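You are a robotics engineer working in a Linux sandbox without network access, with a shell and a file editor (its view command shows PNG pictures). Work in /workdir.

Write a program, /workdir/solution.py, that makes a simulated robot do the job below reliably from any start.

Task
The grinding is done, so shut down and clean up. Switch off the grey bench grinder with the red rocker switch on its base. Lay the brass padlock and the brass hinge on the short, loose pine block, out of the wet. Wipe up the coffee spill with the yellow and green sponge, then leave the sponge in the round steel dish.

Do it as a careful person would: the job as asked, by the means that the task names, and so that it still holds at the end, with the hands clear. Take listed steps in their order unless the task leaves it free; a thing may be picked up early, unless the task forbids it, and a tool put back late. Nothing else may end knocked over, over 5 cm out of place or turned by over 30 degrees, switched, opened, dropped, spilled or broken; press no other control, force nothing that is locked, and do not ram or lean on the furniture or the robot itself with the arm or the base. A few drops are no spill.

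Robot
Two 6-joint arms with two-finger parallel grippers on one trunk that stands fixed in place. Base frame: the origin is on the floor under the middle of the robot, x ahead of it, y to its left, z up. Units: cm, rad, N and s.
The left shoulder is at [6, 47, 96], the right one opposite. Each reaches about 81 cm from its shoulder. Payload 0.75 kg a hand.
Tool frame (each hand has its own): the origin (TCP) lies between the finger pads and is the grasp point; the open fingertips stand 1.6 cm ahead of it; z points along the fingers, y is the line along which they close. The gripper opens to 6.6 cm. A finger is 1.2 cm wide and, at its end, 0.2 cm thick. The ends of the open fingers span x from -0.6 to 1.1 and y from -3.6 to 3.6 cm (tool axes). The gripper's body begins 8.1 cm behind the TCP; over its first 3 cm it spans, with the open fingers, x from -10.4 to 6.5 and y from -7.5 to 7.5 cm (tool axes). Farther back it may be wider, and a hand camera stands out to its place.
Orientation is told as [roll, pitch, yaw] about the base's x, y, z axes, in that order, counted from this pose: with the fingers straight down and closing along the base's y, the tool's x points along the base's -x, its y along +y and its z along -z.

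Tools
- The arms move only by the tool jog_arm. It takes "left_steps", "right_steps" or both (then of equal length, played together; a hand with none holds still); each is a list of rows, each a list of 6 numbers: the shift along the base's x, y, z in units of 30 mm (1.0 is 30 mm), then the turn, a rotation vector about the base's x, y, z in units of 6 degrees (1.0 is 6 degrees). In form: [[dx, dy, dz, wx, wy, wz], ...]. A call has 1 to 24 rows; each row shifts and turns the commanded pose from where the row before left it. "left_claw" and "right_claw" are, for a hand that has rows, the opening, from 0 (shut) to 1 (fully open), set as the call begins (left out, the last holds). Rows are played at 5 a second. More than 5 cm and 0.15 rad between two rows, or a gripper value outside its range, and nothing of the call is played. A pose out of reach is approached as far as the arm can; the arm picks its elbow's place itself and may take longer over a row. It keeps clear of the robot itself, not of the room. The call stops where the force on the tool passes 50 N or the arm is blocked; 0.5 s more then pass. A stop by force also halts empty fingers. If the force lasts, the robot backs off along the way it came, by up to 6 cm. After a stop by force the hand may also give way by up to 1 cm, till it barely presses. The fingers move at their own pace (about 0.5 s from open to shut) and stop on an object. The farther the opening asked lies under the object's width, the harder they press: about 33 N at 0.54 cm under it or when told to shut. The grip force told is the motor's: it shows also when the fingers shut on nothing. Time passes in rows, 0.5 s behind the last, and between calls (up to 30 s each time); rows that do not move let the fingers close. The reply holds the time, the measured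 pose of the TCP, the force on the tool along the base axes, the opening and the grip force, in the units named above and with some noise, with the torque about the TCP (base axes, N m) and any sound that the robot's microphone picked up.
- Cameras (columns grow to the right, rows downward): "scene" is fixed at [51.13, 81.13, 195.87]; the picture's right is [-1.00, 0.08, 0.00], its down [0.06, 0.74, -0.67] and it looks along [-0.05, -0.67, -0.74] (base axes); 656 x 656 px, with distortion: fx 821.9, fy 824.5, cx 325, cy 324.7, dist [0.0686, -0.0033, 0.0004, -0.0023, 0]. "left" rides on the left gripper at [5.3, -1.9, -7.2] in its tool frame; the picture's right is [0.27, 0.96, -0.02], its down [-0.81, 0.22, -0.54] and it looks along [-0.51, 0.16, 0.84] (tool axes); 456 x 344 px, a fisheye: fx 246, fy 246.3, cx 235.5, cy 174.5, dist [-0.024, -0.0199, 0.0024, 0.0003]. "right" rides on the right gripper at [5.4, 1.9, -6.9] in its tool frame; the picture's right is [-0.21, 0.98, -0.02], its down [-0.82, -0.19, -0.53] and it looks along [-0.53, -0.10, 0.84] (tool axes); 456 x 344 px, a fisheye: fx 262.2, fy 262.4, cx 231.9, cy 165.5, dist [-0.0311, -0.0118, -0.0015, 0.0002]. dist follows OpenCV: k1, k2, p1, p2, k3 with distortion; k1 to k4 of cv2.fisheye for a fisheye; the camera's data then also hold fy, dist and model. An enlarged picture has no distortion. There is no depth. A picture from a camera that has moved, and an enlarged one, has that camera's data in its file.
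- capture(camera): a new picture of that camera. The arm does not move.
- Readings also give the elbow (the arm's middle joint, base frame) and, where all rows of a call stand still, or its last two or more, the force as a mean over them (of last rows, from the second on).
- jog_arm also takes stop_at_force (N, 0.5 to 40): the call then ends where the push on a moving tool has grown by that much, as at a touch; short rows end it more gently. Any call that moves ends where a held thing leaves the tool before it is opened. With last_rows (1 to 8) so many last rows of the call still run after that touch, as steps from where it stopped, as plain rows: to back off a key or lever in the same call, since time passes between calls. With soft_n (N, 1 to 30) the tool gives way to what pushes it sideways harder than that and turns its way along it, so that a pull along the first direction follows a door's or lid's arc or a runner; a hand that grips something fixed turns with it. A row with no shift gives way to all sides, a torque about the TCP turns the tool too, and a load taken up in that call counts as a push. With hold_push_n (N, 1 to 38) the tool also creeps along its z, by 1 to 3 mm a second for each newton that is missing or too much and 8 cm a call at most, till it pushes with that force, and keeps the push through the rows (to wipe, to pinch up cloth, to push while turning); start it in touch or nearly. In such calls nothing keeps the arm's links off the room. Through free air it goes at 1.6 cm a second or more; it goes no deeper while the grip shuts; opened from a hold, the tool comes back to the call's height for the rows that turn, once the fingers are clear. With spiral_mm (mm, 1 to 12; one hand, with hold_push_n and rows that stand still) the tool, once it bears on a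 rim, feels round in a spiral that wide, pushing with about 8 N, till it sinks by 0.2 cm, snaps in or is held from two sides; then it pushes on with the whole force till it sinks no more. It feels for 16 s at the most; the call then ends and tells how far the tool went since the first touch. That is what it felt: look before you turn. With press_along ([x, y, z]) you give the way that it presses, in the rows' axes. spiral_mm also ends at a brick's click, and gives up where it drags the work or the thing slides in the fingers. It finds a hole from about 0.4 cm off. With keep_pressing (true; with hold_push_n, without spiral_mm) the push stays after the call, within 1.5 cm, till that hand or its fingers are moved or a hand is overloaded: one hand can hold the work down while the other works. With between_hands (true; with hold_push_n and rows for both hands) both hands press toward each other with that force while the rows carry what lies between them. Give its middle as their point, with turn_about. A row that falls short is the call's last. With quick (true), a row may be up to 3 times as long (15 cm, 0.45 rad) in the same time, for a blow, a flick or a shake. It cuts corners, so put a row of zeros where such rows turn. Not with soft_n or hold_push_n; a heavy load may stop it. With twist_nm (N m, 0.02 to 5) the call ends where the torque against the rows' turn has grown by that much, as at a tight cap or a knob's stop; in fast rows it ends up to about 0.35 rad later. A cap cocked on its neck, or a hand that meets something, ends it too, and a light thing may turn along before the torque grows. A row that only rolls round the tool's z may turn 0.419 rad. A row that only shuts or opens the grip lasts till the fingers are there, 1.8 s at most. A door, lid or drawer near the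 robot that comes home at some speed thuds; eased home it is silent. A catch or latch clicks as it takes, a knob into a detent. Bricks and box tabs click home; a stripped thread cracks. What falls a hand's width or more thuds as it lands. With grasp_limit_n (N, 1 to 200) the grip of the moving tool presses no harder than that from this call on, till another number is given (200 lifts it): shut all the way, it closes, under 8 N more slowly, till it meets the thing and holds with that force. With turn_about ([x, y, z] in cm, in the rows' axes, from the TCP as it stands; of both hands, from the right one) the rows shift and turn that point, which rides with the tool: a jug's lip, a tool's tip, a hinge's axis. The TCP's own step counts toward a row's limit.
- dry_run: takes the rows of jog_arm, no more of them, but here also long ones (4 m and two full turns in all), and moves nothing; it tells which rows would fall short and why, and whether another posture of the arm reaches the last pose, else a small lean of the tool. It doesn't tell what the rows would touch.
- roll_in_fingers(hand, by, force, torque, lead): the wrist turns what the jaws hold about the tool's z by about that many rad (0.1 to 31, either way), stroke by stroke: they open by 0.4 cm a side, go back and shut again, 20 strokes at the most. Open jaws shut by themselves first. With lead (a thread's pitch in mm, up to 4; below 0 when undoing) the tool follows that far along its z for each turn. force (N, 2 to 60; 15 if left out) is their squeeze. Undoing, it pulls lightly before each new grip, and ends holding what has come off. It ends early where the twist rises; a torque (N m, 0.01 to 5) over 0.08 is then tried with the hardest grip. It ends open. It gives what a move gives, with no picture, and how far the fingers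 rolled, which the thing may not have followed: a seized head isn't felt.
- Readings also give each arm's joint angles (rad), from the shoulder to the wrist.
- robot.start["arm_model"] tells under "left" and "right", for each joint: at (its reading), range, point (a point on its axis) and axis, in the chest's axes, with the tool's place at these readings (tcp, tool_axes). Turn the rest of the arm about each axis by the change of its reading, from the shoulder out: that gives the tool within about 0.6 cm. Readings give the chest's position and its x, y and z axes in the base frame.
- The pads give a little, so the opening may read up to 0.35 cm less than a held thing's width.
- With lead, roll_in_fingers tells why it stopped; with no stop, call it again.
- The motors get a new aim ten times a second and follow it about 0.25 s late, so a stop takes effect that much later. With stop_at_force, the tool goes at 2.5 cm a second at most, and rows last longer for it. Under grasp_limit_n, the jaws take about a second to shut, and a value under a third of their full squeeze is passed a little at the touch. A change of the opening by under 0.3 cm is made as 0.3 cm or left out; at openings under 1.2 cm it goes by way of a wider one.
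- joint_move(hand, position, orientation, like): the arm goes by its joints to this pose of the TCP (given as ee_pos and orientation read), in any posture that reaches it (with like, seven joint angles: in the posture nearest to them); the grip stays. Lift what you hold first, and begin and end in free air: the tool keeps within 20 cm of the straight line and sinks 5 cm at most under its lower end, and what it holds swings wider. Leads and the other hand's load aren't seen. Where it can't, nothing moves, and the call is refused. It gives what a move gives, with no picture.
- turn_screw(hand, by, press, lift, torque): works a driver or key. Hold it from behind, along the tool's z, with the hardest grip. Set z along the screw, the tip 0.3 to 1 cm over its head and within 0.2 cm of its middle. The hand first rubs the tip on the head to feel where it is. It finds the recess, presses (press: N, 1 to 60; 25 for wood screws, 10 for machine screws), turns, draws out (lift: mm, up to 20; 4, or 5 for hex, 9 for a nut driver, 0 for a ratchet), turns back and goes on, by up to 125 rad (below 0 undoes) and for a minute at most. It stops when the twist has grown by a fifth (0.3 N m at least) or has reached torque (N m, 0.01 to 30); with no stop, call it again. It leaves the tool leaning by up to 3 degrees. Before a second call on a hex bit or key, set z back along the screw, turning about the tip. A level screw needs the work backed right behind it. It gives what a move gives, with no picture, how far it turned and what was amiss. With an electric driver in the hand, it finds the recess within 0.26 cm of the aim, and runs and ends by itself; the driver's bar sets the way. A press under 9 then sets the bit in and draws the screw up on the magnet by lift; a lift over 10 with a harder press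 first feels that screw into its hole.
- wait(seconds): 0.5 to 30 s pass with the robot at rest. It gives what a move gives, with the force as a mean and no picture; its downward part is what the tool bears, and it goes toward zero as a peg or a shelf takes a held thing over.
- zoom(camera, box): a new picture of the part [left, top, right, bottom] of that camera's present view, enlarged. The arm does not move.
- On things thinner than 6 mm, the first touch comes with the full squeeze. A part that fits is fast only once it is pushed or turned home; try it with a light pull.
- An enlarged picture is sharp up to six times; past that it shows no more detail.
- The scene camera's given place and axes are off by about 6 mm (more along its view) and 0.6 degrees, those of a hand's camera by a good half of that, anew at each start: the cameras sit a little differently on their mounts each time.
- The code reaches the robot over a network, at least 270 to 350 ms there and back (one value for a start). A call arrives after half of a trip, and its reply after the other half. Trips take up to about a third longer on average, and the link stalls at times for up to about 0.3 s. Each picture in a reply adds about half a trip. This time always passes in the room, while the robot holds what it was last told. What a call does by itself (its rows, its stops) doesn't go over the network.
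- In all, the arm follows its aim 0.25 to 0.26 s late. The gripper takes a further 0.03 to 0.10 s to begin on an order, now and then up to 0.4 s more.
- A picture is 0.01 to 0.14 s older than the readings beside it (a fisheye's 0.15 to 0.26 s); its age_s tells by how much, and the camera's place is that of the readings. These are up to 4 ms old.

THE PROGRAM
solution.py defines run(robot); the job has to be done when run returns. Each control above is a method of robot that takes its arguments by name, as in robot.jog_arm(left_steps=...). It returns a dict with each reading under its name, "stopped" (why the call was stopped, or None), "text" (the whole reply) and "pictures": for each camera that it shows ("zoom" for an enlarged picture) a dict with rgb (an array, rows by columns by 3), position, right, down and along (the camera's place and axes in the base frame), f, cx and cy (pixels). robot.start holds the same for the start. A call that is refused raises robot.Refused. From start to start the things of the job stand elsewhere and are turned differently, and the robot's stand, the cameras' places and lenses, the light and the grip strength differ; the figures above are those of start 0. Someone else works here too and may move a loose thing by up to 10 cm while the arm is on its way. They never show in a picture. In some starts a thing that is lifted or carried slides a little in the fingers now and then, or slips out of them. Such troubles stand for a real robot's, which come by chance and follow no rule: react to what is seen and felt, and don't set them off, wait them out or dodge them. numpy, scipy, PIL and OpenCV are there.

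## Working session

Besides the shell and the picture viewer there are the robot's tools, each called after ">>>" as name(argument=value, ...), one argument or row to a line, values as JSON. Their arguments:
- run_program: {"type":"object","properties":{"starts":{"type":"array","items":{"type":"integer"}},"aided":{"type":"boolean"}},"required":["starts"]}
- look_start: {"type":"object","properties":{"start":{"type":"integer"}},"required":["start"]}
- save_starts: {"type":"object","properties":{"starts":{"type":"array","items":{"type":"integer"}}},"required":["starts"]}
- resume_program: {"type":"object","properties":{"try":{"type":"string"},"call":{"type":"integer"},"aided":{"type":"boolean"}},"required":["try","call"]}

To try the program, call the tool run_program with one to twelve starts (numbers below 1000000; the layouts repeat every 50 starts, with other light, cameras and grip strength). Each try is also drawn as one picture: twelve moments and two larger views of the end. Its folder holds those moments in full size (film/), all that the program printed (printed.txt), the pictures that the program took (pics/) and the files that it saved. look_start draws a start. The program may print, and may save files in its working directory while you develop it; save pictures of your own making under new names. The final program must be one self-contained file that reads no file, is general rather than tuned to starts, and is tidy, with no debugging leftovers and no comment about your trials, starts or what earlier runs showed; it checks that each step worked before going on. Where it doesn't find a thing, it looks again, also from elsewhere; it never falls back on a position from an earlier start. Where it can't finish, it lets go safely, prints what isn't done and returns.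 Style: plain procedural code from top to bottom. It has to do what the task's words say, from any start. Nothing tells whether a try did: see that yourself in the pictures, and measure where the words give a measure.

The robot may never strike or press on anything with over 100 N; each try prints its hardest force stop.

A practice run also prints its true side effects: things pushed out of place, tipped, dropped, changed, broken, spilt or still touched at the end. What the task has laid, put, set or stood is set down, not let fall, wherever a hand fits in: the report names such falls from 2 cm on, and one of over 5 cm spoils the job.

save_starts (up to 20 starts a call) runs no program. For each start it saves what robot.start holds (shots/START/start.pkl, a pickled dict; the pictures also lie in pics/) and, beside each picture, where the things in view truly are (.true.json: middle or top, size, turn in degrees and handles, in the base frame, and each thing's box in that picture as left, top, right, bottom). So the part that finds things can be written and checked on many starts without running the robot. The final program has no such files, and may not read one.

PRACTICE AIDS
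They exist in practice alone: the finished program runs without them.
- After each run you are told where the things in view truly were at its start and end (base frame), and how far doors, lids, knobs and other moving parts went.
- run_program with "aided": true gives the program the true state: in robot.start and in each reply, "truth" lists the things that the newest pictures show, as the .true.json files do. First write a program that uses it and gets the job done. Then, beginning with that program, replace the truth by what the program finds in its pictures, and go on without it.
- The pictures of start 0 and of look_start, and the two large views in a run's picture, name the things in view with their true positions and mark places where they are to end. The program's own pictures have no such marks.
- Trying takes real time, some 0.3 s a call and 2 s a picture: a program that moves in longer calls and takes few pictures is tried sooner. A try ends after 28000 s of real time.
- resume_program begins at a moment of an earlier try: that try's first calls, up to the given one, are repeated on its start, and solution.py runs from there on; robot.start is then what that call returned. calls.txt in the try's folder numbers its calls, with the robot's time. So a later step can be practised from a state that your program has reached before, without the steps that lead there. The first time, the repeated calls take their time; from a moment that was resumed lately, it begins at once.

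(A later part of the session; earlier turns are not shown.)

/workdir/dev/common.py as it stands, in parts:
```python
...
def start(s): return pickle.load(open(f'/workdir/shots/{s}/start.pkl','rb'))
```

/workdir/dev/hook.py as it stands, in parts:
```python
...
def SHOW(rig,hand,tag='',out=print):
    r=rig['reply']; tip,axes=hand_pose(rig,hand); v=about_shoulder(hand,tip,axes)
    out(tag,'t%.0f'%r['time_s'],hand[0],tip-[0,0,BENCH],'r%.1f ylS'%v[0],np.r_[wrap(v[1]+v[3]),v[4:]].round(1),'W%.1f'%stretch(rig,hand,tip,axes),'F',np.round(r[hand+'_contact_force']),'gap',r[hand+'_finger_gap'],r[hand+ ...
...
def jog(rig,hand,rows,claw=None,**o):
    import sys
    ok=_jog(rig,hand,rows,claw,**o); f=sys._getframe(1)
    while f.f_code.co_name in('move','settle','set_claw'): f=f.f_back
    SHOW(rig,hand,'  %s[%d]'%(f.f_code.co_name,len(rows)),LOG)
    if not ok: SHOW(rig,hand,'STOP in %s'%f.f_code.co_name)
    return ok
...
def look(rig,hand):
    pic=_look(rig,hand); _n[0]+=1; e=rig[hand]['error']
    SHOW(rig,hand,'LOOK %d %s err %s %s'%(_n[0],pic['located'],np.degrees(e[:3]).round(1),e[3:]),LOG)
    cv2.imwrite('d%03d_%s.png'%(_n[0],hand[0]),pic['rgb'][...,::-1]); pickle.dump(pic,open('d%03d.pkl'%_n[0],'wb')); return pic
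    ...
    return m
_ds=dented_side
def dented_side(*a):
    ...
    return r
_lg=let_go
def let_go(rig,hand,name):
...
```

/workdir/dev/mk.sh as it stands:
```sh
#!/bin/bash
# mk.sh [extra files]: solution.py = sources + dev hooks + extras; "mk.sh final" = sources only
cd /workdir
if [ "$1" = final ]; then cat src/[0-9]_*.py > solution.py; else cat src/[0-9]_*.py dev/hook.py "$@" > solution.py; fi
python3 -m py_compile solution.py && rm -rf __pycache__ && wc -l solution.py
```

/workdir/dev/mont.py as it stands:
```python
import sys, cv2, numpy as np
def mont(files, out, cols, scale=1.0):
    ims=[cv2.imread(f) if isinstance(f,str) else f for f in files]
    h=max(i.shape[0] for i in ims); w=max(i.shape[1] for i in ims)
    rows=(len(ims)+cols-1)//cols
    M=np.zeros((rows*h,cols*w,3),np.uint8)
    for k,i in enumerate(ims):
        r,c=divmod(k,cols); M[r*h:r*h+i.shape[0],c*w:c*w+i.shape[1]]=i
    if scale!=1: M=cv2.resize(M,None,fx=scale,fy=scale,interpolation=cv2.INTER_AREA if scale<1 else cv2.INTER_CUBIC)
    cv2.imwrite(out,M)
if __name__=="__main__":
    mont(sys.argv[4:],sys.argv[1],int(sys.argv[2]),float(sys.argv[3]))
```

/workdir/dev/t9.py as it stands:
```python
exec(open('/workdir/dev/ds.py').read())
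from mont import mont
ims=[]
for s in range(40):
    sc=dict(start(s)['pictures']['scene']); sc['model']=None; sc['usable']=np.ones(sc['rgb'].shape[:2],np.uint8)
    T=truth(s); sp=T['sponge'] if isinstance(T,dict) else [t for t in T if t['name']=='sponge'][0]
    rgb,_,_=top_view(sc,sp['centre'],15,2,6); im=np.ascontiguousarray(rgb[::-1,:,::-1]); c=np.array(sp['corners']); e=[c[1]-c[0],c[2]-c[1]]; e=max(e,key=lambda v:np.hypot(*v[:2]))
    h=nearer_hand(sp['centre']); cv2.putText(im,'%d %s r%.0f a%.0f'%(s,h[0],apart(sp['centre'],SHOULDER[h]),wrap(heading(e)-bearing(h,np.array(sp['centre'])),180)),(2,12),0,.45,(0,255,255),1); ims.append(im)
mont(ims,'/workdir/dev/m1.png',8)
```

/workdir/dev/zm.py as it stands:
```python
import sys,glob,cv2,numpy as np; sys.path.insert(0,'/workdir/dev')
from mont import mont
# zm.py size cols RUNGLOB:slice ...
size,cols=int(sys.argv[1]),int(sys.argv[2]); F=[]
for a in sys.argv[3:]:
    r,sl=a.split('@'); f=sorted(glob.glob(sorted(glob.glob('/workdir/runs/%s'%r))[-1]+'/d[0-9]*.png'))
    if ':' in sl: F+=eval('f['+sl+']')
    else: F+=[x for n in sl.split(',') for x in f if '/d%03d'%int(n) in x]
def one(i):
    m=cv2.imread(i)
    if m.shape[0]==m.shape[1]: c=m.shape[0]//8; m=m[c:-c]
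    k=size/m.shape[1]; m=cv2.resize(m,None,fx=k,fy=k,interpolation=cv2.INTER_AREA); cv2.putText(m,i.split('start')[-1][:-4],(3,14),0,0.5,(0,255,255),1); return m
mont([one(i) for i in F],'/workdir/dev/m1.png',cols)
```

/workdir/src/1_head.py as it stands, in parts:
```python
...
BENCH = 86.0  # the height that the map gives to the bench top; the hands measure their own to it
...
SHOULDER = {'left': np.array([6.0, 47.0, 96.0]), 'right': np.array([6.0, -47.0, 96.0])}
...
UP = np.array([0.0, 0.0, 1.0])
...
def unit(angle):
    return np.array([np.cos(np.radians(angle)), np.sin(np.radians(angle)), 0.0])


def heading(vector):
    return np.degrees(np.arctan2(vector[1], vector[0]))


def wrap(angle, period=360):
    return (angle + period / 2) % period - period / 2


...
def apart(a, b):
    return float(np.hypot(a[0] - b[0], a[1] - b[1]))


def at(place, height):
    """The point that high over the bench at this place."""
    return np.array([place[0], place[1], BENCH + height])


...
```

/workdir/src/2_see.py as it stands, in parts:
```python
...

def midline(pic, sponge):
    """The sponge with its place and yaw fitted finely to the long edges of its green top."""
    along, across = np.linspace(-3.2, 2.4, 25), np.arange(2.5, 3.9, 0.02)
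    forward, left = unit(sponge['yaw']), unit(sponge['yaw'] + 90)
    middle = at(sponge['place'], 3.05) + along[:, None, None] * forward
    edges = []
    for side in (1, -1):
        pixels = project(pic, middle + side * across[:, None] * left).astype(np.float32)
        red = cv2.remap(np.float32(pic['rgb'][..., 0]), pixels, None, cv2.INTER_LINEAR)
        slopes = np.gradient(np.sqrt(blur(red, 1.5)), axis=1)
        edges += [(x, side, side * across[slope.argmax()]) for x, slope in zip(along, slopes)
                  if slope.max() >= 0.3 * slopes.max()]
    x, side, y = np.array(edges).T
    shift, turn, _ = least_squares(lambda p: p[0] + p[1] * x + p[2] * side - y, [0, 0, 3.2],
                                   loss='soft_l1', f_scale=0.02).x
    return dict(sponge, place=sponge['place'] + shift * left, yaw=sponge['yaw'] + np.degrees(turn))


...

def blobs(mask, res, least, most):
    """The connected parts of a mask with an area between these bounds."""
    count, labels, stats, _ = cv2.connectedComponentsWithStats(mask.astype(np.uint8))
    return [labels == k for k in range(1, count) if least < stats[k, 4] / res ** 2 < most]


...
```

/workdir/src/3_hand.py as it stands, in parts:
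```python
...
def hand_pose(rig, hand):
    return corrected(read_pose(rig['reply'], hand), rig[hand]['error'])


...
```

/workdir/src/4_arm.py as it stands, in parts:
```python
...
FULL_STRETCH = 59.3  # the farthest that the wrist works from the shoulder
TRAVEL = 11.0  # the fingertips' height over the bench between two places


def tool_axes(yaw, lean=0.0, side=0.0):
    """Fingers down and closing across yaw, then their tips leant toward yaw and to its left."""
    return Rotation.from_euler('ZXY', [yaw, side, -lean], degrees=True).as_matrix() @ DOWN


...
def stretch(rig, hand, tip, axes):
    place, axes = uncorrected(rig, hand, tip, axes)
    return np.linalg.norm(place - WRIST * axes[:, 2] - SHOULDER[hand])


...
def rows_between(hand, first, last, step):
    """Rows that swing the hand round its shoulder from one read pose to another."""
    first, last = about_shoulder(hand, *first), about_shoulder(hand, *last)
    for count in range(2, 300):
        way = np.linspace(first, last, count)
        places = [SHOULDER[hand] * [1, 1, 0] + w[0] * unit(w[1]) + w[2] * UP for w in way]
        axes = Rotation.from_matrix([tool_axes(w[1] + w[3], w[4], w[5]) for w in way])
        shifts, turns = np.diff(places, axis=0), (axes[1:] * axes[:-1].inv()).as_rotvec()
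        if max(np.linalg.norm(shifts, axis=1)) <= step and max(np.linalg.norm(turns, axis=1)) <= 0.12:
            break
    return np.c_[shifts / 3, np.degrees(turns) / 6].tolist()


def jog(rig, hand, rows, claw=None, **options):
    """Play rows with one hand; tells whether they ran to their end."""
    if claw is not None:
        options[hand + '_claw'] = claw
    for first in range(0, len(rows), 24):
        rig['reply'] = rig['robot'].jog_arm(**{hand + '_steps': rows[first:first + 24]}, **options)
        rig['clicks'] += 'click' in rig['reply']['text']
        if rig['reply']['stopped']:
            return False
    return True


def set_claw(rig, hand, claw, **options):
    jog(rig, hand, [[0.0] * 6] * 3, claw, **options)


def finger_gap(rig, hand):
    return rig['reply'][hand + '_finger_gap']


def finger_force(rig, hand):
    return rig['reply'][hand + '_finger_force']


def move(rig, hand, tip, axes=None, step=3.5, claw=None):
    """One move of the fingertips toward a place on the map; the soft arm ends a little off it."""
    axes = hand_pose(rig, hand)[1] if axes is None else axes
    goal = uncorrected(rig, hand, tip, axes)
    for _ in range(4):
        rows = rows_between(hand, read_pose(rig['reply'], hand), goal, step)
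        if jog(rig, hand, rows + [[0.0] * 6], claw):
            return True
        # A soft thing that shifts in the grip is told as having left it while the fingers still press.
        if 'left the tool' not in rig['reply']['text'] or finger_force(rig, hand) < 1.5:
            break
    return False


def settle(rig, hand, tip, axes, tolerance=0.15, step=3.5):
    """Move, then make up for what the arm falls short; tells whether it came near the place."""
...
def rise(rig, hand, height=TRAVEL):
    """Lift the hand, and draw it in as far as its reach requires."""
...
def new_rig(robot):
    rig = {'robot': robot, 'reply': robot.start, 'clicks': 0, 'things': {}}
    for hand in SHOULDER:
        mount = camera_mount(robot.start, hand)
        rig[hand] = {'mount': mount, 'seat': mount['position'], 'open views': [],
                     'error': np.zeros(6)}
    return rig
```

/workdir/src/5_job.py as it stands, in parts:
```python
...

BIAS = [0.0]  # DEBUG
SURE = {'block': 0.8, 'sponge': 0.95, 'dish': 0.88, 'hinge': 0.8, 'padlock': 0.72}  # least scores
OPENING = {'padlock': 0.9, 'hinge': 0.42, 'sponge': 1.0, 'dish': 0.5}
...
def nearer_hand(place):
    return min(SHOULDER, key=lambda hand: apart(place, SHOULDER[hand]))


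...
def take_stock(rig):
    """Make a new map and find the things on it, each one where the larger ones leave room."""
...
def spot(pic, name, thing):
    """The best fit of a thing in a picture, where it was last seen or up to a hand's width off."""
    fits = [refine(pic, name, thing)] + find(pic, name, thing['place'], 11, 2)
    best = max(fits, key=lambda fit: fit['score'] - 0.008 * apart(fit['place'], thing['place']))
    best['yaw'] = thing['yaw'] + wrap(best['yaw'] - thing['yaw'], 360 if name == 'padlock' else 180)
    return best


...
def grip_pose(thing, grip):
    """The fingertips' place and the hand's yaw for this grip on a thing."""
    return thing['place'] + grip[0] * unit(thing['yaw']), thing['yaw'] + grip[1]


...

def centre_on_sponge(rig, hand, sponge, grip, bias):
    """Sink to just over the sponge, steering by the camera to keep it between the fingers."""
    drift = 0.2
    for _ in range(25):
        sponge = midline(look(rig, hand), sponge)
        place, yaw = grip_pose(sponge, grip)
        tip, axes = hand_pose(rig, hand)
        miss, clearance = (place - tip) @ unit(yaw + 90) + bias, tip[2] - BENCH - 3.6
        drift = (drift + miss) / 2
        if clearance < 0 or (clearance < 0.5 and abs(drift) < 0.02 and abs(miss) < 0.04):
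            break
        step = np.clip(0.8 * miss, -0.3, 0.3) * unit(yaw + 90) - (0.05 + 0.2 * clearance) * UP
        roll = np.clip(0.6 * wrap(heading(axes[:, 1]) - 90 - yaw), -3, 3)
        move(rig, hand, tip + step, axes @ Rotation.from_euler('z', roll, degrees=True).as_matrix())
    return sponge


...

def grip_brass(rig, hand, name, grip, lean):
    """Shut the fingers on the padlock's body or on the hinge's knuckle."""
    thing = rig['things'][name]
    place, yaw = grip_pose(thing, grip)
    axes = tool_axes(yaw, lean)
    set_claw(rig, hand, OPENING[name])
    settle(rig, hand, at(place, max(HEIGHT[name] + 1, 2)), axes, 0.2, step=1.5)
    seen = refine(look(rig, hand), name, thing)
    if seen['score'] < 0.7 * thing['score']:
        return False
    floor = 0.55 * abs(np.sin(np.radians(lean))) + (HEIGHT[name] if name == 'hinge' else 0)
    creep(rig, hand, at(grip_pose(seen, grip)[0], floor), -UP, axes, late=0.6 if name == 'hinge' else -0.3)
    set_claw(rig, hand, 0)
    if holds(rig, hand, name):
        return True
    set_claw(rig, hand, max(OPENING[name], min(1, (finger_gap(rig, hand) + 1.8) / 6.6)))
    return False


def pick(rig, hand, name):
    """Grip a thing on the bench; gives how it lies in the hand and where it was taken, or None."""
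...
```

View /workdir/dev/m1.png

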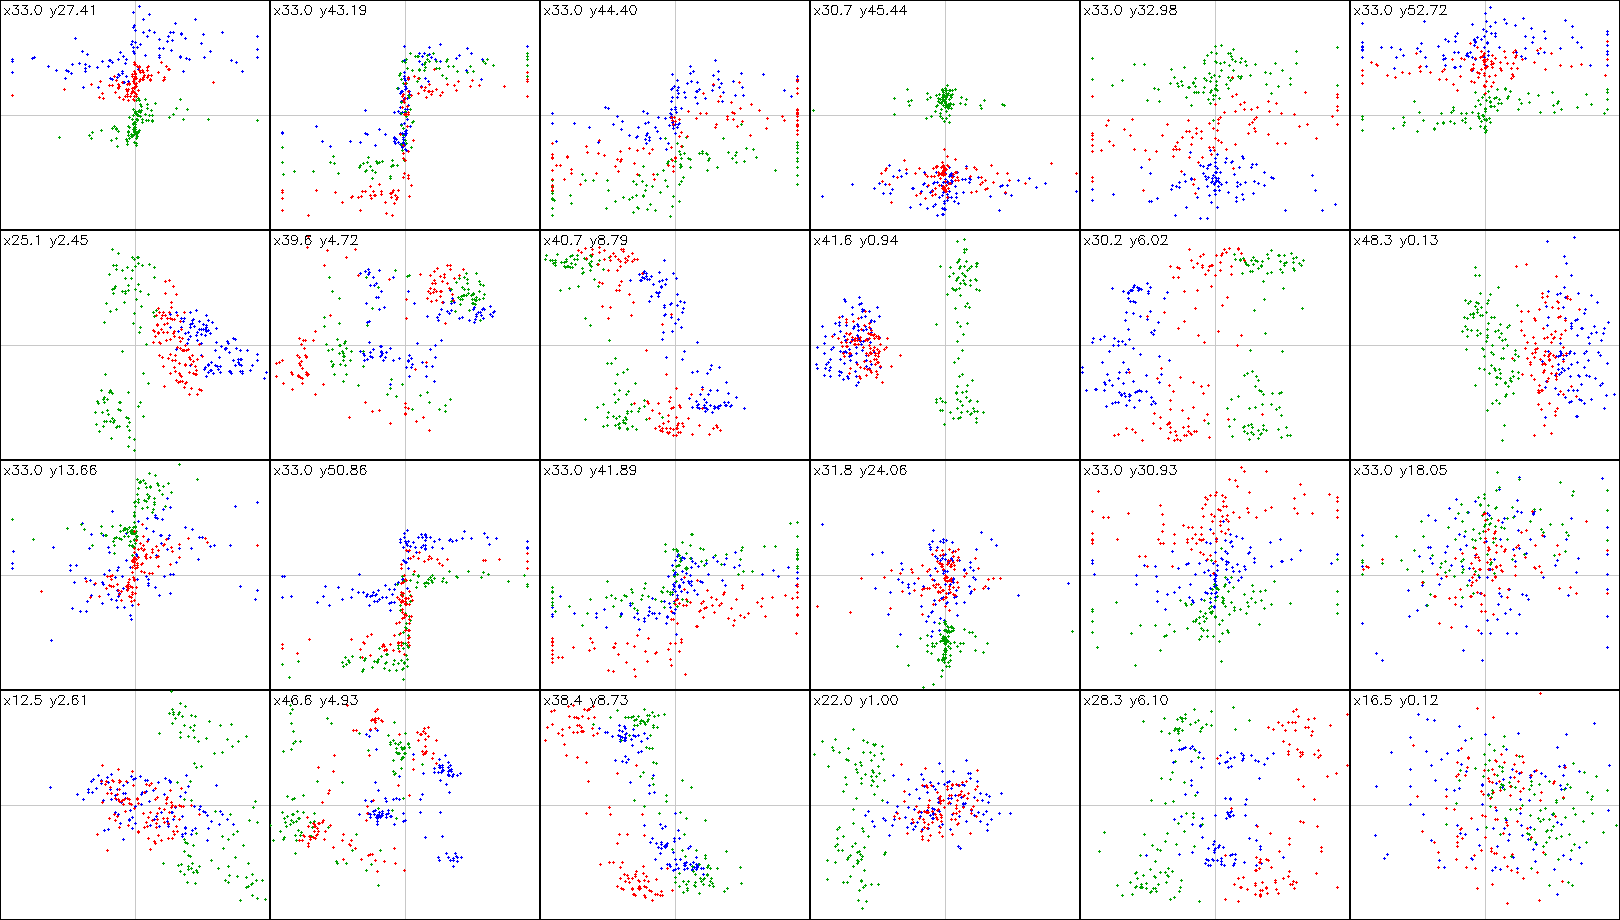

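```bash
cd /workdir/dev && sed -i 's/^from mont import mont/from common import */' t9.py && python3 t9.py && echo ok
```

```text
ok
```

View /workdir/dev/m1.png

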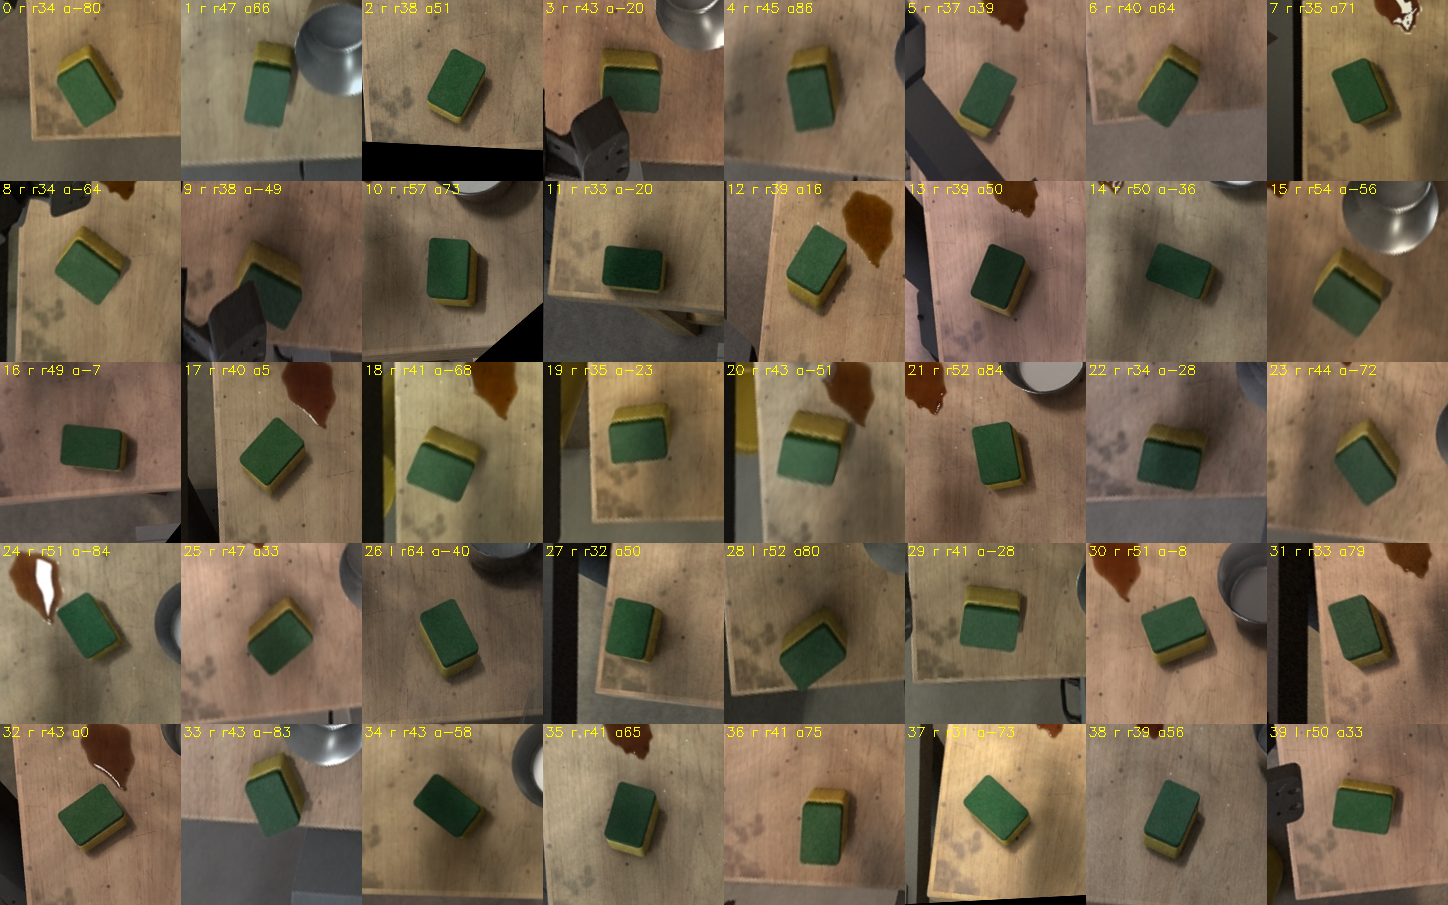

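```bash
cd /workdir && cp -r src dev/src_v1 && python3 - <<'E'
s=open('src/4_arm.py').read()
s=s.replace('''TRAVEL = 11.0  # the fingertips' height over the bench between two places
''','''TRAVEL = 11.0  # the fingertips' height over the bench between two places
# How far friction keeps each joint behind its aim, in rad; the shoulder's is for a full stretch.
FRICTION_LAG = np.array([2.2, 22, 0, 8, 2.2, 3.2, 3.5]) / 1000
''')
s=s.replace('''    return np.c_[shifts / 3, np.degrees(turns) / 6].tolist()
''','''    return np.c_[shifts / 3, np.degrees(turns) / 6]


def joint_rows(rig, hand, angles):
    """For each joint, the row that moves the hand as turning that joint does, per rad."""
    model = rig['robot'].start['arm_model'][hand]
    points, axes = np.vstack([model['point'], model['tcp']]), np.array(model['axis'])
    for k in reversed(range(len(axes))):
        turn = Rotation.from_rotvec(axes[k] * (angles[k] - model['at'][k]))
        points[k:], axes[k:] = turn.apply(points[k:] - points[k]) + points[k], turn.apply(axes[k:])
    return np.c_[np.cross(axes, points[-1] - points[:-1]) / 3, np.degrees(axes) / 6]


def lead_joints(rig, hand, rows):
    """The rows with the lead added that each joint needs against friction where it turns back."""
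    angles, lead = np.array(rig['reply'][hand + '_joint angles']), rig[hand]['lead']
    basis, resting, led = joint_rows(rig, hand, angles), angles, []
    for row in rows:
        angles = angles + np.linalg.lstsq(basis.T, row, rcond=1e-3)[0]
        moving, before, earlier = abs(angles - resting) > FRICTION_LAG / 10, lead, basis
        basis = joint_rows(rig, hand, angles)
        lag = FRICTION_LAG * [1, abs(basis[1, 2] - basis[5, 2]) / FULL_STRETCH, 1, 1, 1, 1, 1]
        lead = np.where(moving, np.sign(angles - resting) * lag, lead)
        resting = np.where(moving, angles, resting)
        turning, row = (lead - before) @ earlier, row + lead @ (basis - earlier)
        led += [turning, row] if np.linalg.norm(turning) > 0.15 else [turning + row]
    rig[hand]['lead'] = lead
    return np.array(led).tolist()
''')
s=s.replace('''        if rig['reply']['stopped']:
            return False''','''        if rig['reply']['stopped']:
            rig[hand]['lead'] = np.zeros(7)
            return False''')
s=s.replace("if jog(rig, hand, rows + [[0.0] * 6], claw):","if jog(rig, hand, lead_joints(rig, hand, rows) + [[0.0] * 6], claw):")
s=s.replace("'error': np.zeros(6)}","'error': np.zeros(6), 'lead': np.zeros(7)}")
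# shoulder load from the wrist's distance out
s=s.replace("lag = FRICTION_LAG * [1, abs(basis[1, 2] - basis[5, 2]) / FULL_STRETCH, 1, 1, 1, 1, 1]","lag = FRICTION_LAG * [1, (np.sin(angles[1] + 0.2) + np.sin(angles[1] + angles[3])) / 2, 1, 1, 1, 1, 1]")
open('src/4_arm.py','w').write(s)
E
cat > dev/x7.py <<'E'
def run(robot):
    global FRICTION_LAG
    rig=new_rig(robot); F=FRICTION_LAG.copy(); h='right'
    for R,lean,yaw in((35,20,0),(50,20,70),(64,25,0)):
        A=tool_axes(25+yaw,lean); P=at(SHOULDER[h]+R*unit(25),11)
        for k in (0,1):
            FRICTION_LAG=F*k; move(rig,h,P,A); print(R,k,'long',hand_pose(rig,h)[0]-P,end=' ')
            for size in (.25,1.3):
                rng=np.random.default_rng(1); E=[]
                for i in range(20):
                    g=P+rng.normal(size=3)*size; move(rig,h,g,A,step=1); E.append((hand_pose(rig,h)[0]-g)@np.array([unit(25),unit(115),UP]).T)
                print(np.std(E,0),np.abs(E).max(0),end=' | ')
            print()
    for n in (1,8):
        E=[]
        for i in range(12): jog(rig,h,[[0.]*6]*n); E.append(hand_pose(rig,h)[0])
        print('zero',n,np.diff(E,axis=0).std(0),np.std(E,0))
E
dev/mk.sh dev/x7.py
```

```text
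1311 solution.py
```

>>> run_program(
  starts=[10],
  aided=true,
)

```text
start 10: the program ran to its end; ended at 433 s after 270 calls; force stops 0; side effects: sponge was laid on the spill, not wiped over it; picture: runs/026_start10/film.png
truly, at the start (base frame, cm): bench grinder switch middle [83.2, -23.6, 89.0], turned to 7.0 degrees (shut -7.0, open 7.0); padlock middle [47.0, 23.8, 86.9], turned -136.0 degrees; pine block middle [38.5, 5.6, 88.4], turned -80.0 degrees; hinge middle [38.1, 22.3, 86.6], turned 4.0 degrees; sponge middle [61.1, -33.6, 87.8]; steel parts dish middle [64.9, -15.1, 88.4], turned -85.0 degrees; sanding block middle [56.6, 10.8, 87.7], turned 15.0 degrees; thick screw middle [50.4, 33.1, 86.5], turned 24.0 degrees; thick screw middle [55.3, 31.3, 86.5], turned 25.0 degrees; bench battery charger middle [61.2, 22.8, 88.7], turned -77.0 degrees; thick screw middle [45.9, 40.5, 86.5], turned -96.0 degrees; bench charger plug middle [64.6, 3.9, 86.9], turned -77.0 degrees; driver chuck middle [63.2, 39.9, 105.2], turned to 0.0 degrees (shut 0.0, open 360.0); steel plate middle [31.8, 52.5, 86.6], turned -90.0 degrees
truly, at the end (base frame, cm): bench grinder switch middle [83.2, -23.6, 89.0], turned to 7.0 degrees (shut -7.0, open 7.0); padlock middle [47.0, 23.8, 86.9], turned -136.0 degrees; pine block middle [38.5, 5.6, 88.4], turned -80.0 degrees; hinge middle [38.1, 22.3, 86.6], turned 4.0 degrees; sponge middle [61.1, -33.6, 87.8]; steel parts dish middle [64.9, -15.1, 88.4], turned -85.0 degrees; bench grinder wheels middle [90.7, -23.0, 98.7], turned to 7518073.7 degrees (shut 0.0, open 180.0); bench charger plug middle [64.6, 3.9, 86.9], turned -77.0 degrees; sanding block middle [56.6, 10.8, 87.7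], turned 15.0 degrees; thick screw middle [50.4, 33.1, 86.5], turned 24.0 degrees; hard-wired grinder flex middle [90.6, -8.0, 87.1]; thick screw middle [55.3, 31.3, 86.5], turned 25.0 degrees; bench battery charger middle [61.2, 22.8, 88.7], turned -77.0 degrees; thick screw middle [45.9, 40.5, 86.5], turned -96.0 degrees; driver chuck middle [63.2, 39.9, 105.2], turned to 0.0 degrees (shut 0.0, open 360.0); steel plate middle [31.8, 52.5, 86.6], turned -90.0 degrees
truly, parts that move: bench grinder switch turns from -7 (shut) to 7 (open) degrees: 7 at the start, 7 to 7 on the way, 7 at the end; driver chuck turns from 0 (shut) to 360 (open) degrees: 0 at the start, 0 to 0 on the way, 0 at the end; bench grinder wheels turns from 0 (shut) to 180 (open) degrees: 2.34762e+06 at the start, 2.34762e+06 to 7.51807e+06 on the way, 7.51807e+06 at the end
35 0 long [-0.09  0.09 -0.21] [0.23 0.11 0.15] [0.61 0.21 0.35] | [0.37 0.13 0.32] [0.69 0.22 0.59] | 
35 1 long [-0.26 -0.22  0.17] [0.07 0.08 0.13] [0.14 0.16 0.27] | [0.08 0.09 0.16] [0.16 0.19 0.3 ] | 
50 0 long [-0.19 -0.24  0.01] [0.16 0.14 0.46] [0.31 0.33 1.26] | [0.23 0.21 0.85] [0.4  0.38 1.64] | 
50 1 long [ 0.06 -0.23  0.07] [0.07 0.09 0.18] [0.17 0.18 0.45] | [0.06 0.11 0.13] [0.13 0.23 0.27] | 
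64 0 long [-0.1  -0.25  0.46] [0.14 0.19 0.76] [0.26 0.51 2.25] | [0.2  0.45 1.7 ] [0.8  1.8  2.33] | 
64 1 long [ 0.3  -0.37  1.21] [0.08 0.13 0.25] [0.18 0.32 0.49] | [0.21 0.43 0.65] [0.85 1.92 2.56] | 
zero 1 [0. 0. 0.] [0. 0. 0.]
zero 8 [0. 0. 0.] [0. 0. 0.]
```

```bash
cd /workdir && python3 - <<'E'
s=open('src/5_job.py').read()
a=s.index('def centre_on_sponge'); b=s.index('def grip_brass')
s=s[:a]+'''def beside_sponge(sponge, lean, side, depth, clearance, turn, height=1.3):
    """The pose with one finger this far past the sponge's near end and this far off its side."""
    yaw = sponge['yaw']
    edge = sponge['place'] + (depth - 4.7) * unit(yaw) + side * (3.2 + clearance) * unit(yaw + 90)
    yaw = yaw + side * turn
    return at(edge - 0.6 * unit(yaw) - side * 3.3 * unit(yaw + 90), height), tool_axes(yaw, lean)


def grip_sponge(rig, hand, grip, lean):
    """Slip the fingers on from the sponge's end, one by one, for it is nearly as wide as they open."""
    sponge = dict(rig['things']['sponge'], yaw=grip_pose(rig['things']['sponge'], grip)[1])
    for side in (1, -1) * 2:
        settle(rig, hand, *beside_sponge(sponge, lean, side, -1.3, 0.5, -16, 4.5), 0.4, step=2)
        settle(rig, hand, *beside_sponge(sponge, lean, side, -1.3, 0.5, -16), 0.3, step=1.5)
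        seen = spot(look(rig, hand), 'sponge', sponge)
        if seen['score'] < 0.7 or apart(seen['place'], sponge['place']) > 1.2:
            return False
        settle(rig, hand, *beside_sponge(seen, lean, side, 0.65, 0.5, -16), step=2)
        for stage in ((0.65, -0.15, -16), (0.65, -0.55, 4), (2.4, -0.43, 4)):
            move(rig, hand, *beside_sponge(seen, lean, side, *stage), step=1)
        for _ in range(4):
            sponge = spot(look(rig, hand), 'sponge', seen)
            depth = within(sponge, hand_pose(rig, hand)[0])[0] + 5.3
            if not 1.2 < depth < 3.7:
                break
            move(rig, hand, *beside_sponge(sponge, lean, side, 4.2, 0.1, 0), step=1)
        if depth > 3:
            set_claw(rig, hand, 0.55)
            if finger_force(rig, hand) > 4:
                return True
            set_claw(rig, hand, 1)
        tip, axes = hand_pose(rig, hand)
        move(rig, hand, tip + (max(depth, 0) + 1.5) * unit(heading(axes[:, 0])), step=1)
        sponge = spot(look(rig, hand), 'sponge', sponge)
    return False


'''+s[b:]
s=s.replace("BIAS = [0.0]  # DEBUG\n","")
open('src/5_job.py','w').write(s)
s=open('src/2_see.py').read()
a=s.index('def midline'); b=s.index('def blobs'); s=s[:a]+s[b:]
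open('src/2_see.py','w').write(s)
s=open('dev/hook.py').read()
a=s.index('_ds=dented'); b=s.index('_lg=let_go'); s=s[:a]+s[b:]
s=s.replace("if not ok: SHOW(rig,hand,'STOP in %s'%f.f_code.co_name)","if not ok and not(f.f_code.co_name=='grip_sponge' and 'left the' in rig['reply']['text']): SHOW(rig,hand,'STOP in %s'%f.f_code.co_name)")
s+='''_wi=within
def within(thing,place):
    import sys
    r=_wi(thing,place); f=sys._getframe(1)
    if f.f_code.co_name=='grip_sponge':
        L=f.f_locals; print('[%d s%d d%.1f y%.1f a%.0f sc%.1f]'%(_n[0],L['side'],r[0]+5.3,r[1],wrap(thing['yaw']-heading(-hand_pose(L['rig'],L['hand'])[1][:,0])),thing['score']),end=' ')
    return r
'''
open('dev/hook.py','w').write(s)
E
cat > dev/x6.py <<'E'
def run(robot):
    rig=new_rig(robot); take_stock(rig); h=nearer_hand(rig['things']['dish']['place'])
    t0=[t for t in robot.start['truth'] if t['name']=='sponge'][0]; home=None
    def T():
        t=[t for t in robot.capture(camera=h)['truth'] if t['name']=='sponge']
        return round(t[0]['top_z']-t0['top_z'],2) if t else -1
    Z=lambda:round(hand_pose(rig,h)[0][2]-BENCH,2)
    for k in range(8):
        held=pick(rig,h,'sponge')
        if held is None: print('lost'); rise(rig,h); continue
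        home=home or held['home']; p,A=home; print(finger_force(rig,h),end=' ')
        move(rig,h,at(p,3.5),A); settle(rig,h,at(p,1.25),A,step=1)
        set_claw(rig,h,1)
        for i in range(4):
            move(rig,h,at(hand_pose(rig,h)[0],4.6),step=4.5); print('up',Z(),T(),end=' ')
            if T()<0.3: break
            set_claw(rig,h,.5); set_claw(rig,h,1); print('cl',T(),end=' ')
            if T()<0.3: break
            move(rig,h,at(hand_pose(rig,h)[0],2.2),step=1)
        print()
        if T()>0.3: print('still'); break
        rise(rig,h)
E
dev/mk.sh dev/x6.py
```

```text
1273 solution.py
```

>>> run_program(
  starts=[4,39,10],
  aided=true,
)

```text
start 4: the program ran to its end; ended at 326 s after 212 calls; force stops 0; side effects: none; picture: runs/027_start4/film.png
truly, at the start (base frame, cm): bench grinder switch middle [84.5, -35.6, 88.8], turned to 7.0 degrees (shut -7.0, open 7.0); padlock middle [41.8, 12.1, 86.8], turned 87.0 degrees; pine block middle [49.3, -0.7, 88.2], turned -95.0 degrees; hinge middle [47.1, 27.8, 86.4], turned -164.0 degrees; sponge middle [49.5, -35.8, 87.7]; steel parts dish middle [70.7, -27.2, 88.3], turned -152.0 degrees; thick screw middle [58.2, 24.9, 86.4], turned 47.0 degrees; sanding block middle [65.5, 2.7, 87.5], turned -3.0 degrees
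truly, at the end (base frame, cm): bench grinder switch middle [84.5, -35.6, 88.8], turned to 7.0 degrees (shut -7.0, open 7.0); padlock middle [41.8, 12.1, 86.8], turned 87.0 degrees; pine block middle [49.3, -0.7, 88.2], turned -95.0 degrees; hinge middle [47.1, 27.8, 86.4], turned -164.0 degrees; sponge middle [49.8, -34.4, 87.7]; steel parts dish middle [70.7, -27.2, 88.3], turned -152.0 degrees; bench charger plug middle [68.4, -7.7, 86.7], turned -93.0 degrees; bench grinder wheels middle [92.0, -36.4, 98.5], turned to 5691071.5 degrees (shut 0.0, open 180.0); sanding block middle [65.5, 2.7, 87.5], turned -3.0 degrees; measuring jug middle [66.3, -77.6, 97.3], turned -67.0 degrees
truly, parts that move: bench grinder switch turns from -7 (shut) to 7 (open) degrees: 7 at the start, 7 to 7 on the way, 7 at the end; bench grinder wheels turns from 0 (shut) to 180 (open) degrees: 555903 at the start, 555903 to 5.69107e+06 on the way, 5.69107e+06 at the end
[5 s1 d1.3 y0.1 a0 sc1.1] [6 s1 d4.1 y0.0 a-4 sc1.1] 8.0 up 4.22 1.4 cl 0.0 
[10 s1 d1.9 y0.1 a0 sc1.0] [11 s1 d3.6 y0.1 a-2 sc1.0] [12 s1 d4.3 y0.0 a-1 sc1.1] 8.4 up 4.24 0.0 
[16 s1 d2.2 y0.0 a0 sc1.0] [17 s1 d3.1 y0.0 a-3 sc1.0] [18 s1 d4.3 y0.1 a1 sc1.1] 8.1 up 4.24 0.0 
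[22 s1 d2.2 y0.2 a1 sc1.0] [23 s1 d4.0 y0.0 a-4 sc1.0] 6.6 up 4.37 0.0 
[27 s1 d2.3 y-0.0 a-0 sc1.0] [28 s1 d3.3 y0.1 a-1 sc1.0] [29 s1 d4.3 y0.0 a-0 sc1.1] 7.8 up 4.2 0.0 
[33 s1 d1.9 y0.0 a-0 sc1.0] [34 s1 d4.4 y0.0 a-1 sc1.1] 7.5 up 4.22 0.0 
[38 s1 d2.6 y0.1 a3 sc1.0] [39 s1 d3.7 y0.0 a-4 sc1.1] 7.5 up 4.16 0.0 
[43 s1 d2.0 y0.1 a-1 sc1.0] [44 s1 d4.4 y0.1 a-1 sc1.0] 9.1 up 4.17 0.0

start 39: the program ran to its end; ended at 385 s after 244 calls; force stops 0; side effects: none; picture: runs/027_start39/film.png
truly, at the start (base frame, cm): bench grinder switch middle [83.1, 22.4, 88.5], turned to 7.0 degrees (shut -7.0, open 7.0); padlock middle [46.9, 64.9, 86.5], turned -23.0 degrees; pine block middle [31.6, 49.8, 87.9], turned -121.0 degrees; hinge middle [43.4, 55.6, 86.0], turned 25.0 degrees; sponge middle [43.4, 13.6, 87.3]; steel parts dish middle [62.0, 36.5, 87.9], turned -6.0 degrees; sanding block middle [55.3, 54.9, 87.2], turned 20.0 degrees; bench charger plug middle [64.2, 46.5, 86.4], turned -86.0 degrees; bench battery charger middle [59.4, 68.0, 88.2], turned -75.0 degrees
truly, at the end (base frame, cm): bench grinder switch middle [83.1, 22.4, 88.5], turned to 7.0 degrees (shut -7.0, open 7.0); padlock middle [46.9, 64.9, 86.5], turned -23.0 degrees; pine block middle [31.6, 49.8, 87.9], turned -121.0 degrees; hinge middle [43.4, 55.6, 86.0], turned 25.0 degrees; sponge middle [46.6, 12.4, 87.3]; steel parts dish middle [62.0, 36.5, 87.9], turned -6.0 degrees; right workbench drawer middle [56.2, 33.0, 71.7], slid to 0.0 (shut 0.0, open 51.5); bench charger plug middle [64.2, 46.5, 86.4], turned -86.0 degrees; sanding block middle [55.3, 54.9, 87.2], turned 20.0 degrees
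truly, parts that move: bench grinder switch turns from -7 (shut) to 7 (open) degrees: 7 at the start, 7 to 7 on the way, 7 at the end; bench grinder wheels turns from 0 (shut) to 180 (open) degrees: 5.7588e+06 at the start, 5.7588e+06 to 5.82242e+06 on the way, 5.82242e+06 at the end; right workbench drawer slides from 0 (shut) to 515 (open) mm: 0 at the start, 0 to 0 on the way, 0 at the end
[5 s1 d1.1 y-0.2 a-8 sc1.0] [8 s-1 d1.0 y0.1 a4 sc1.1] [11 s1 d1.7 y-0.0 a-3 sc1.0] [12 s1 d3.7 y-0.0 a-0 sc0.9] 7.5 up 4.13 0.0 
[17 s1 d1.4 y-0.1 a-8 sc1.0] [18 s1 d3.3 y-0.1 a2 sc1.0] [19 s1 d4.1 y-0.0 a2 sc1.0] 7.5 up 4.14 0.0 
[23 s1 d1.9 y0.1 a-0 sc1.0] [24 s1 d4.1 y-0.0 a0 sc0.9] 7.6 up 4.35 0.0 
[28 s1 d1.4 y-0.1 a-5 sc1.0] [29 s1 d4.2 y-0.1 a0 sc1.0] 7.5 up 4.21 0.0 
[33 s1 d1.4 y-0.1 a-6 sc1.0] [34 s1 d3.8 y-0.0 a4 sc0.9] 8.1 up 4.39 2.2 STOP in run t245 l [46.55 13.77  4.46] r52.4 ylS [-8.8 19.1  0.1] W49.2 F [ 1. -1.  0.] gap 3.14 4.4 ['stopped in row 2 (left hand): the held thing left the tool; the commanded pose is now the measured one']
cl 0.0 
[38 s1 d1.1 y-0.3 a-10 sc1.0] [41 s-1 d2.0 y0.0 a-2 sc1.0] [42 s-1 d4.2 y-0.1 a0 sc1.0] 7.7 up 4.39 0.0 
[46 s1 d1.3 y-0.2 a-8 sc1.0] [47 s1 d1.7 y-0.1 a-7 sc0.9] [48 s1 d3.9 y-0.1 a2 sc1.0] 8.0 up 4.38 0.0 
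[52 s1 d1.5 y0.0 a-3 sc1.0] [53 s1 d4.0 y-0.0 a1 sc0.9] 7.7 up 4.5 1.5 cl 0.0

start 10: the program ran to its end; ended at 143 s after 71 calls; force stops 0; side effects: sponge was laid on the spill, not wiped over it; picture: runs/027_start10/film.png
truly, at the start (base frame, cm): bench grinder switch middle [83.2, -23.6, 89.0], turned to 7.0 degrees (shut -7.0, open 7.0); padlock middle [47.0, 23.8, 86.9], turned -136.0 degrees; pine block middle [38.5, 5.6, 88.4], turned -80.0 degrees; hinge middle [38.1, 22.3, 86.6], turned 4.0 degrees; sponge middle [61.1, -33.6, 87.8]; steel parts dish middle [64.9, -15.1, 88.4], turned -85.0 degrees; sanding block middle [56.6, 10.8, 87.7], turned 15.0 degrees; thick screw middle [50.4, 33.1, 86.5], turned 24.0 degrees; thick screw middle [55.3, 31.3, 86.5], turned 25.0 degrees; bench battery charger middle [61.2, 22.8, 88.7], turned -77.0 degrees; thick screw middle [45.9, 40.5, 86.5], turned -96.0 degrees; bench charger plug middle [64.6, 3.9, 86.9], turned -77.0 degrees; driver chuck middle [63.2, 39.9, 105.2], turned to 0.0 degrees (shut 0.0, open 360.0); steel plate middle [31.8, 52.5, 86.6], turned -90.0 degrees
truly, at the end (base frame, cm): bench grinder switch middle [83.2, -23.6, 89.0], turned to 7.0 degrees (shut -7.0, open 7.0); padlock middle [47.0, 23.8, 86.9], turned -136.0 degrees; pine block middle [38.5, 5.6, 88.4], turned -80.0 degrees; hinge middle [38.1, 22.3, 86.6], turned 4.0 degrees; sponge middle [61.1, -33.6, 87.8]; steel parts dish middle [64.9, -15.1, 88.4], turned -85.0 degrees; bench grinder wheels middle [90.7, -23.0, 98.7], turned to 2560747.3 degrees (shut 0.0, open 180.0)
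truly, parts that move: bench grinder switch turns from -7 (shut) to 7 (open) degrees: 7 at the start, 7 to 7 on the way, 7 at the end; driver chuck turns from 0 (shut) to 360 (open) degrees: 0 at the start, 0 to 0 on the way, 0 at the end; bench grinder wheels turns from 0 (shut) to 180 (open) degrees: 532745 at the start, 532745 to 2.56075e+06 on the way, 2.56075e+06 at the end
lost
lost
lost
lost
lost
lost
lost
lost
```

```bash
cd /workdir && sed -n 4,22p runs/027_start10/log.txt | cut -c1-200; python3 dev/zm.py 400 4 '027_start10@2,3,4' '027_start39@4,5,8,11,12'
```

```text
> take_stock -> {spo={pla=[ 60.8 -33.5  86. ] yaw=86.00 siz=1.02 sco=1.65} dis={pla=[ 64.9 -15.   86. ] yaw=0 siz=1.02 sco=1.40} blo={pla=[38.2  6.1 86. ] yaw=98.70 siz=1.00 sco=1.11} hin={pla=[36.4 2
  hover_over[23] t25 r [ 57.02 -38.72   8.23] r51.7 ylS [85.9 21.   1.4] W54.2 F [-22.   0.  -5.] gap 6.6 0.1 
LOOK 2 True err [ 4.6 -0.6 -1.6] [-0.12 -0.15  0.95] t25 r [ 56.9  -38.86   9.18] r51.5 ylS [84.4 25.6  1.2] W54.2 F [-22.   0.  -5.] gap 6.6 0.1 
> spot sponge -> {pla=[ 60.8 -33.6  86. ] yaw=86.00 siz=1.02 sco=1.42}
  hover_over[3] t28 r [ 60.59 -36.27   5.16] r55.6 ylS [86.2 20.1  0.3] W57.0 F [-28.  -3.  -4.] gap 6.6 0.2 
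LOOK 3 True err [ 4.7 -0.1 -1.4] [-0.12 -0.09  0.66] t28 r [ 60.58 -36.22   4.88] r55.6 ylS [86.5 20.2  0.8] W57.0 F [-28.  -3.  -4.] gap 6.6 0.2 
> spot sponge -> {pla=[ 60.8 -33.6  86. ] yaw=86.00 siz=1.02 sco=1.44}
> hover_over right sponge -> ((-1.20,0),20)
  grip_sponge[5] t32 r [ 59.52 -40.82   4.51] r53.9 ylS [70.4 19.2 -0.2] W53.6 F [25.  0.  1.] gap 6.6 0.0 
  grip_sponge[5] t34 r [ 59.62 -40.93   1.45] r54.0 ylS [69.7 20.  -0.4] W52.6 F [0. 1. 4.] gap 6.6 0.0 
LOOK 4 True err [ 4.7 -0.4 -2.5] [-0.12 -0.31  0.53] t34 r [ 59.62 -41.15   1.31] r53.9 ylS [68.6 20.1 -0.5] W52.6 F [0. 1. 4.] gap 6.6 0.0 
> spot sponge -> {pla=[ 60.9 -33.4  86. ] yaw=87.30 siz=1.02 sco=0.64}
> grip_sponge right -> False
> pick right sponge -> None
  rise[7] t38 r [ 60.14 -41.22  10.74] r54.4 ylS [68.5 20.1 -0.4] W56.0 F [-3. -0. -9.] gap 6.6 0.0 
  hover_over[5] t40 r [ 57.41 -38.51   9.16] r52.1 ylS [86.1 20.8  0.5] W55.3 F [20.  1. -0.] gap 6.6 0.0 
LOOK 5 True err [ 4.9 -0.3 -1.3] [-0.2  -0.08  0.73] t40 r [ 57.33 -38.27   9.37] r52.1 ylS [87.3 21.   0.5] W55.3 F [20.  1. -0.] gap 6.6 0.0 
> spot sponge -> {pla=[ 60.8 -33.6  86. ] yaw=86.00 siz=1.02 sco=1.52}
  hover_over[4] t43 r [ 60.41 -36.23   5.31] r55.5 ylS [85.9 19.8 -0.3] W56.7 F [-26.  -4.  -3.] gap 6.6 0.0 
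```

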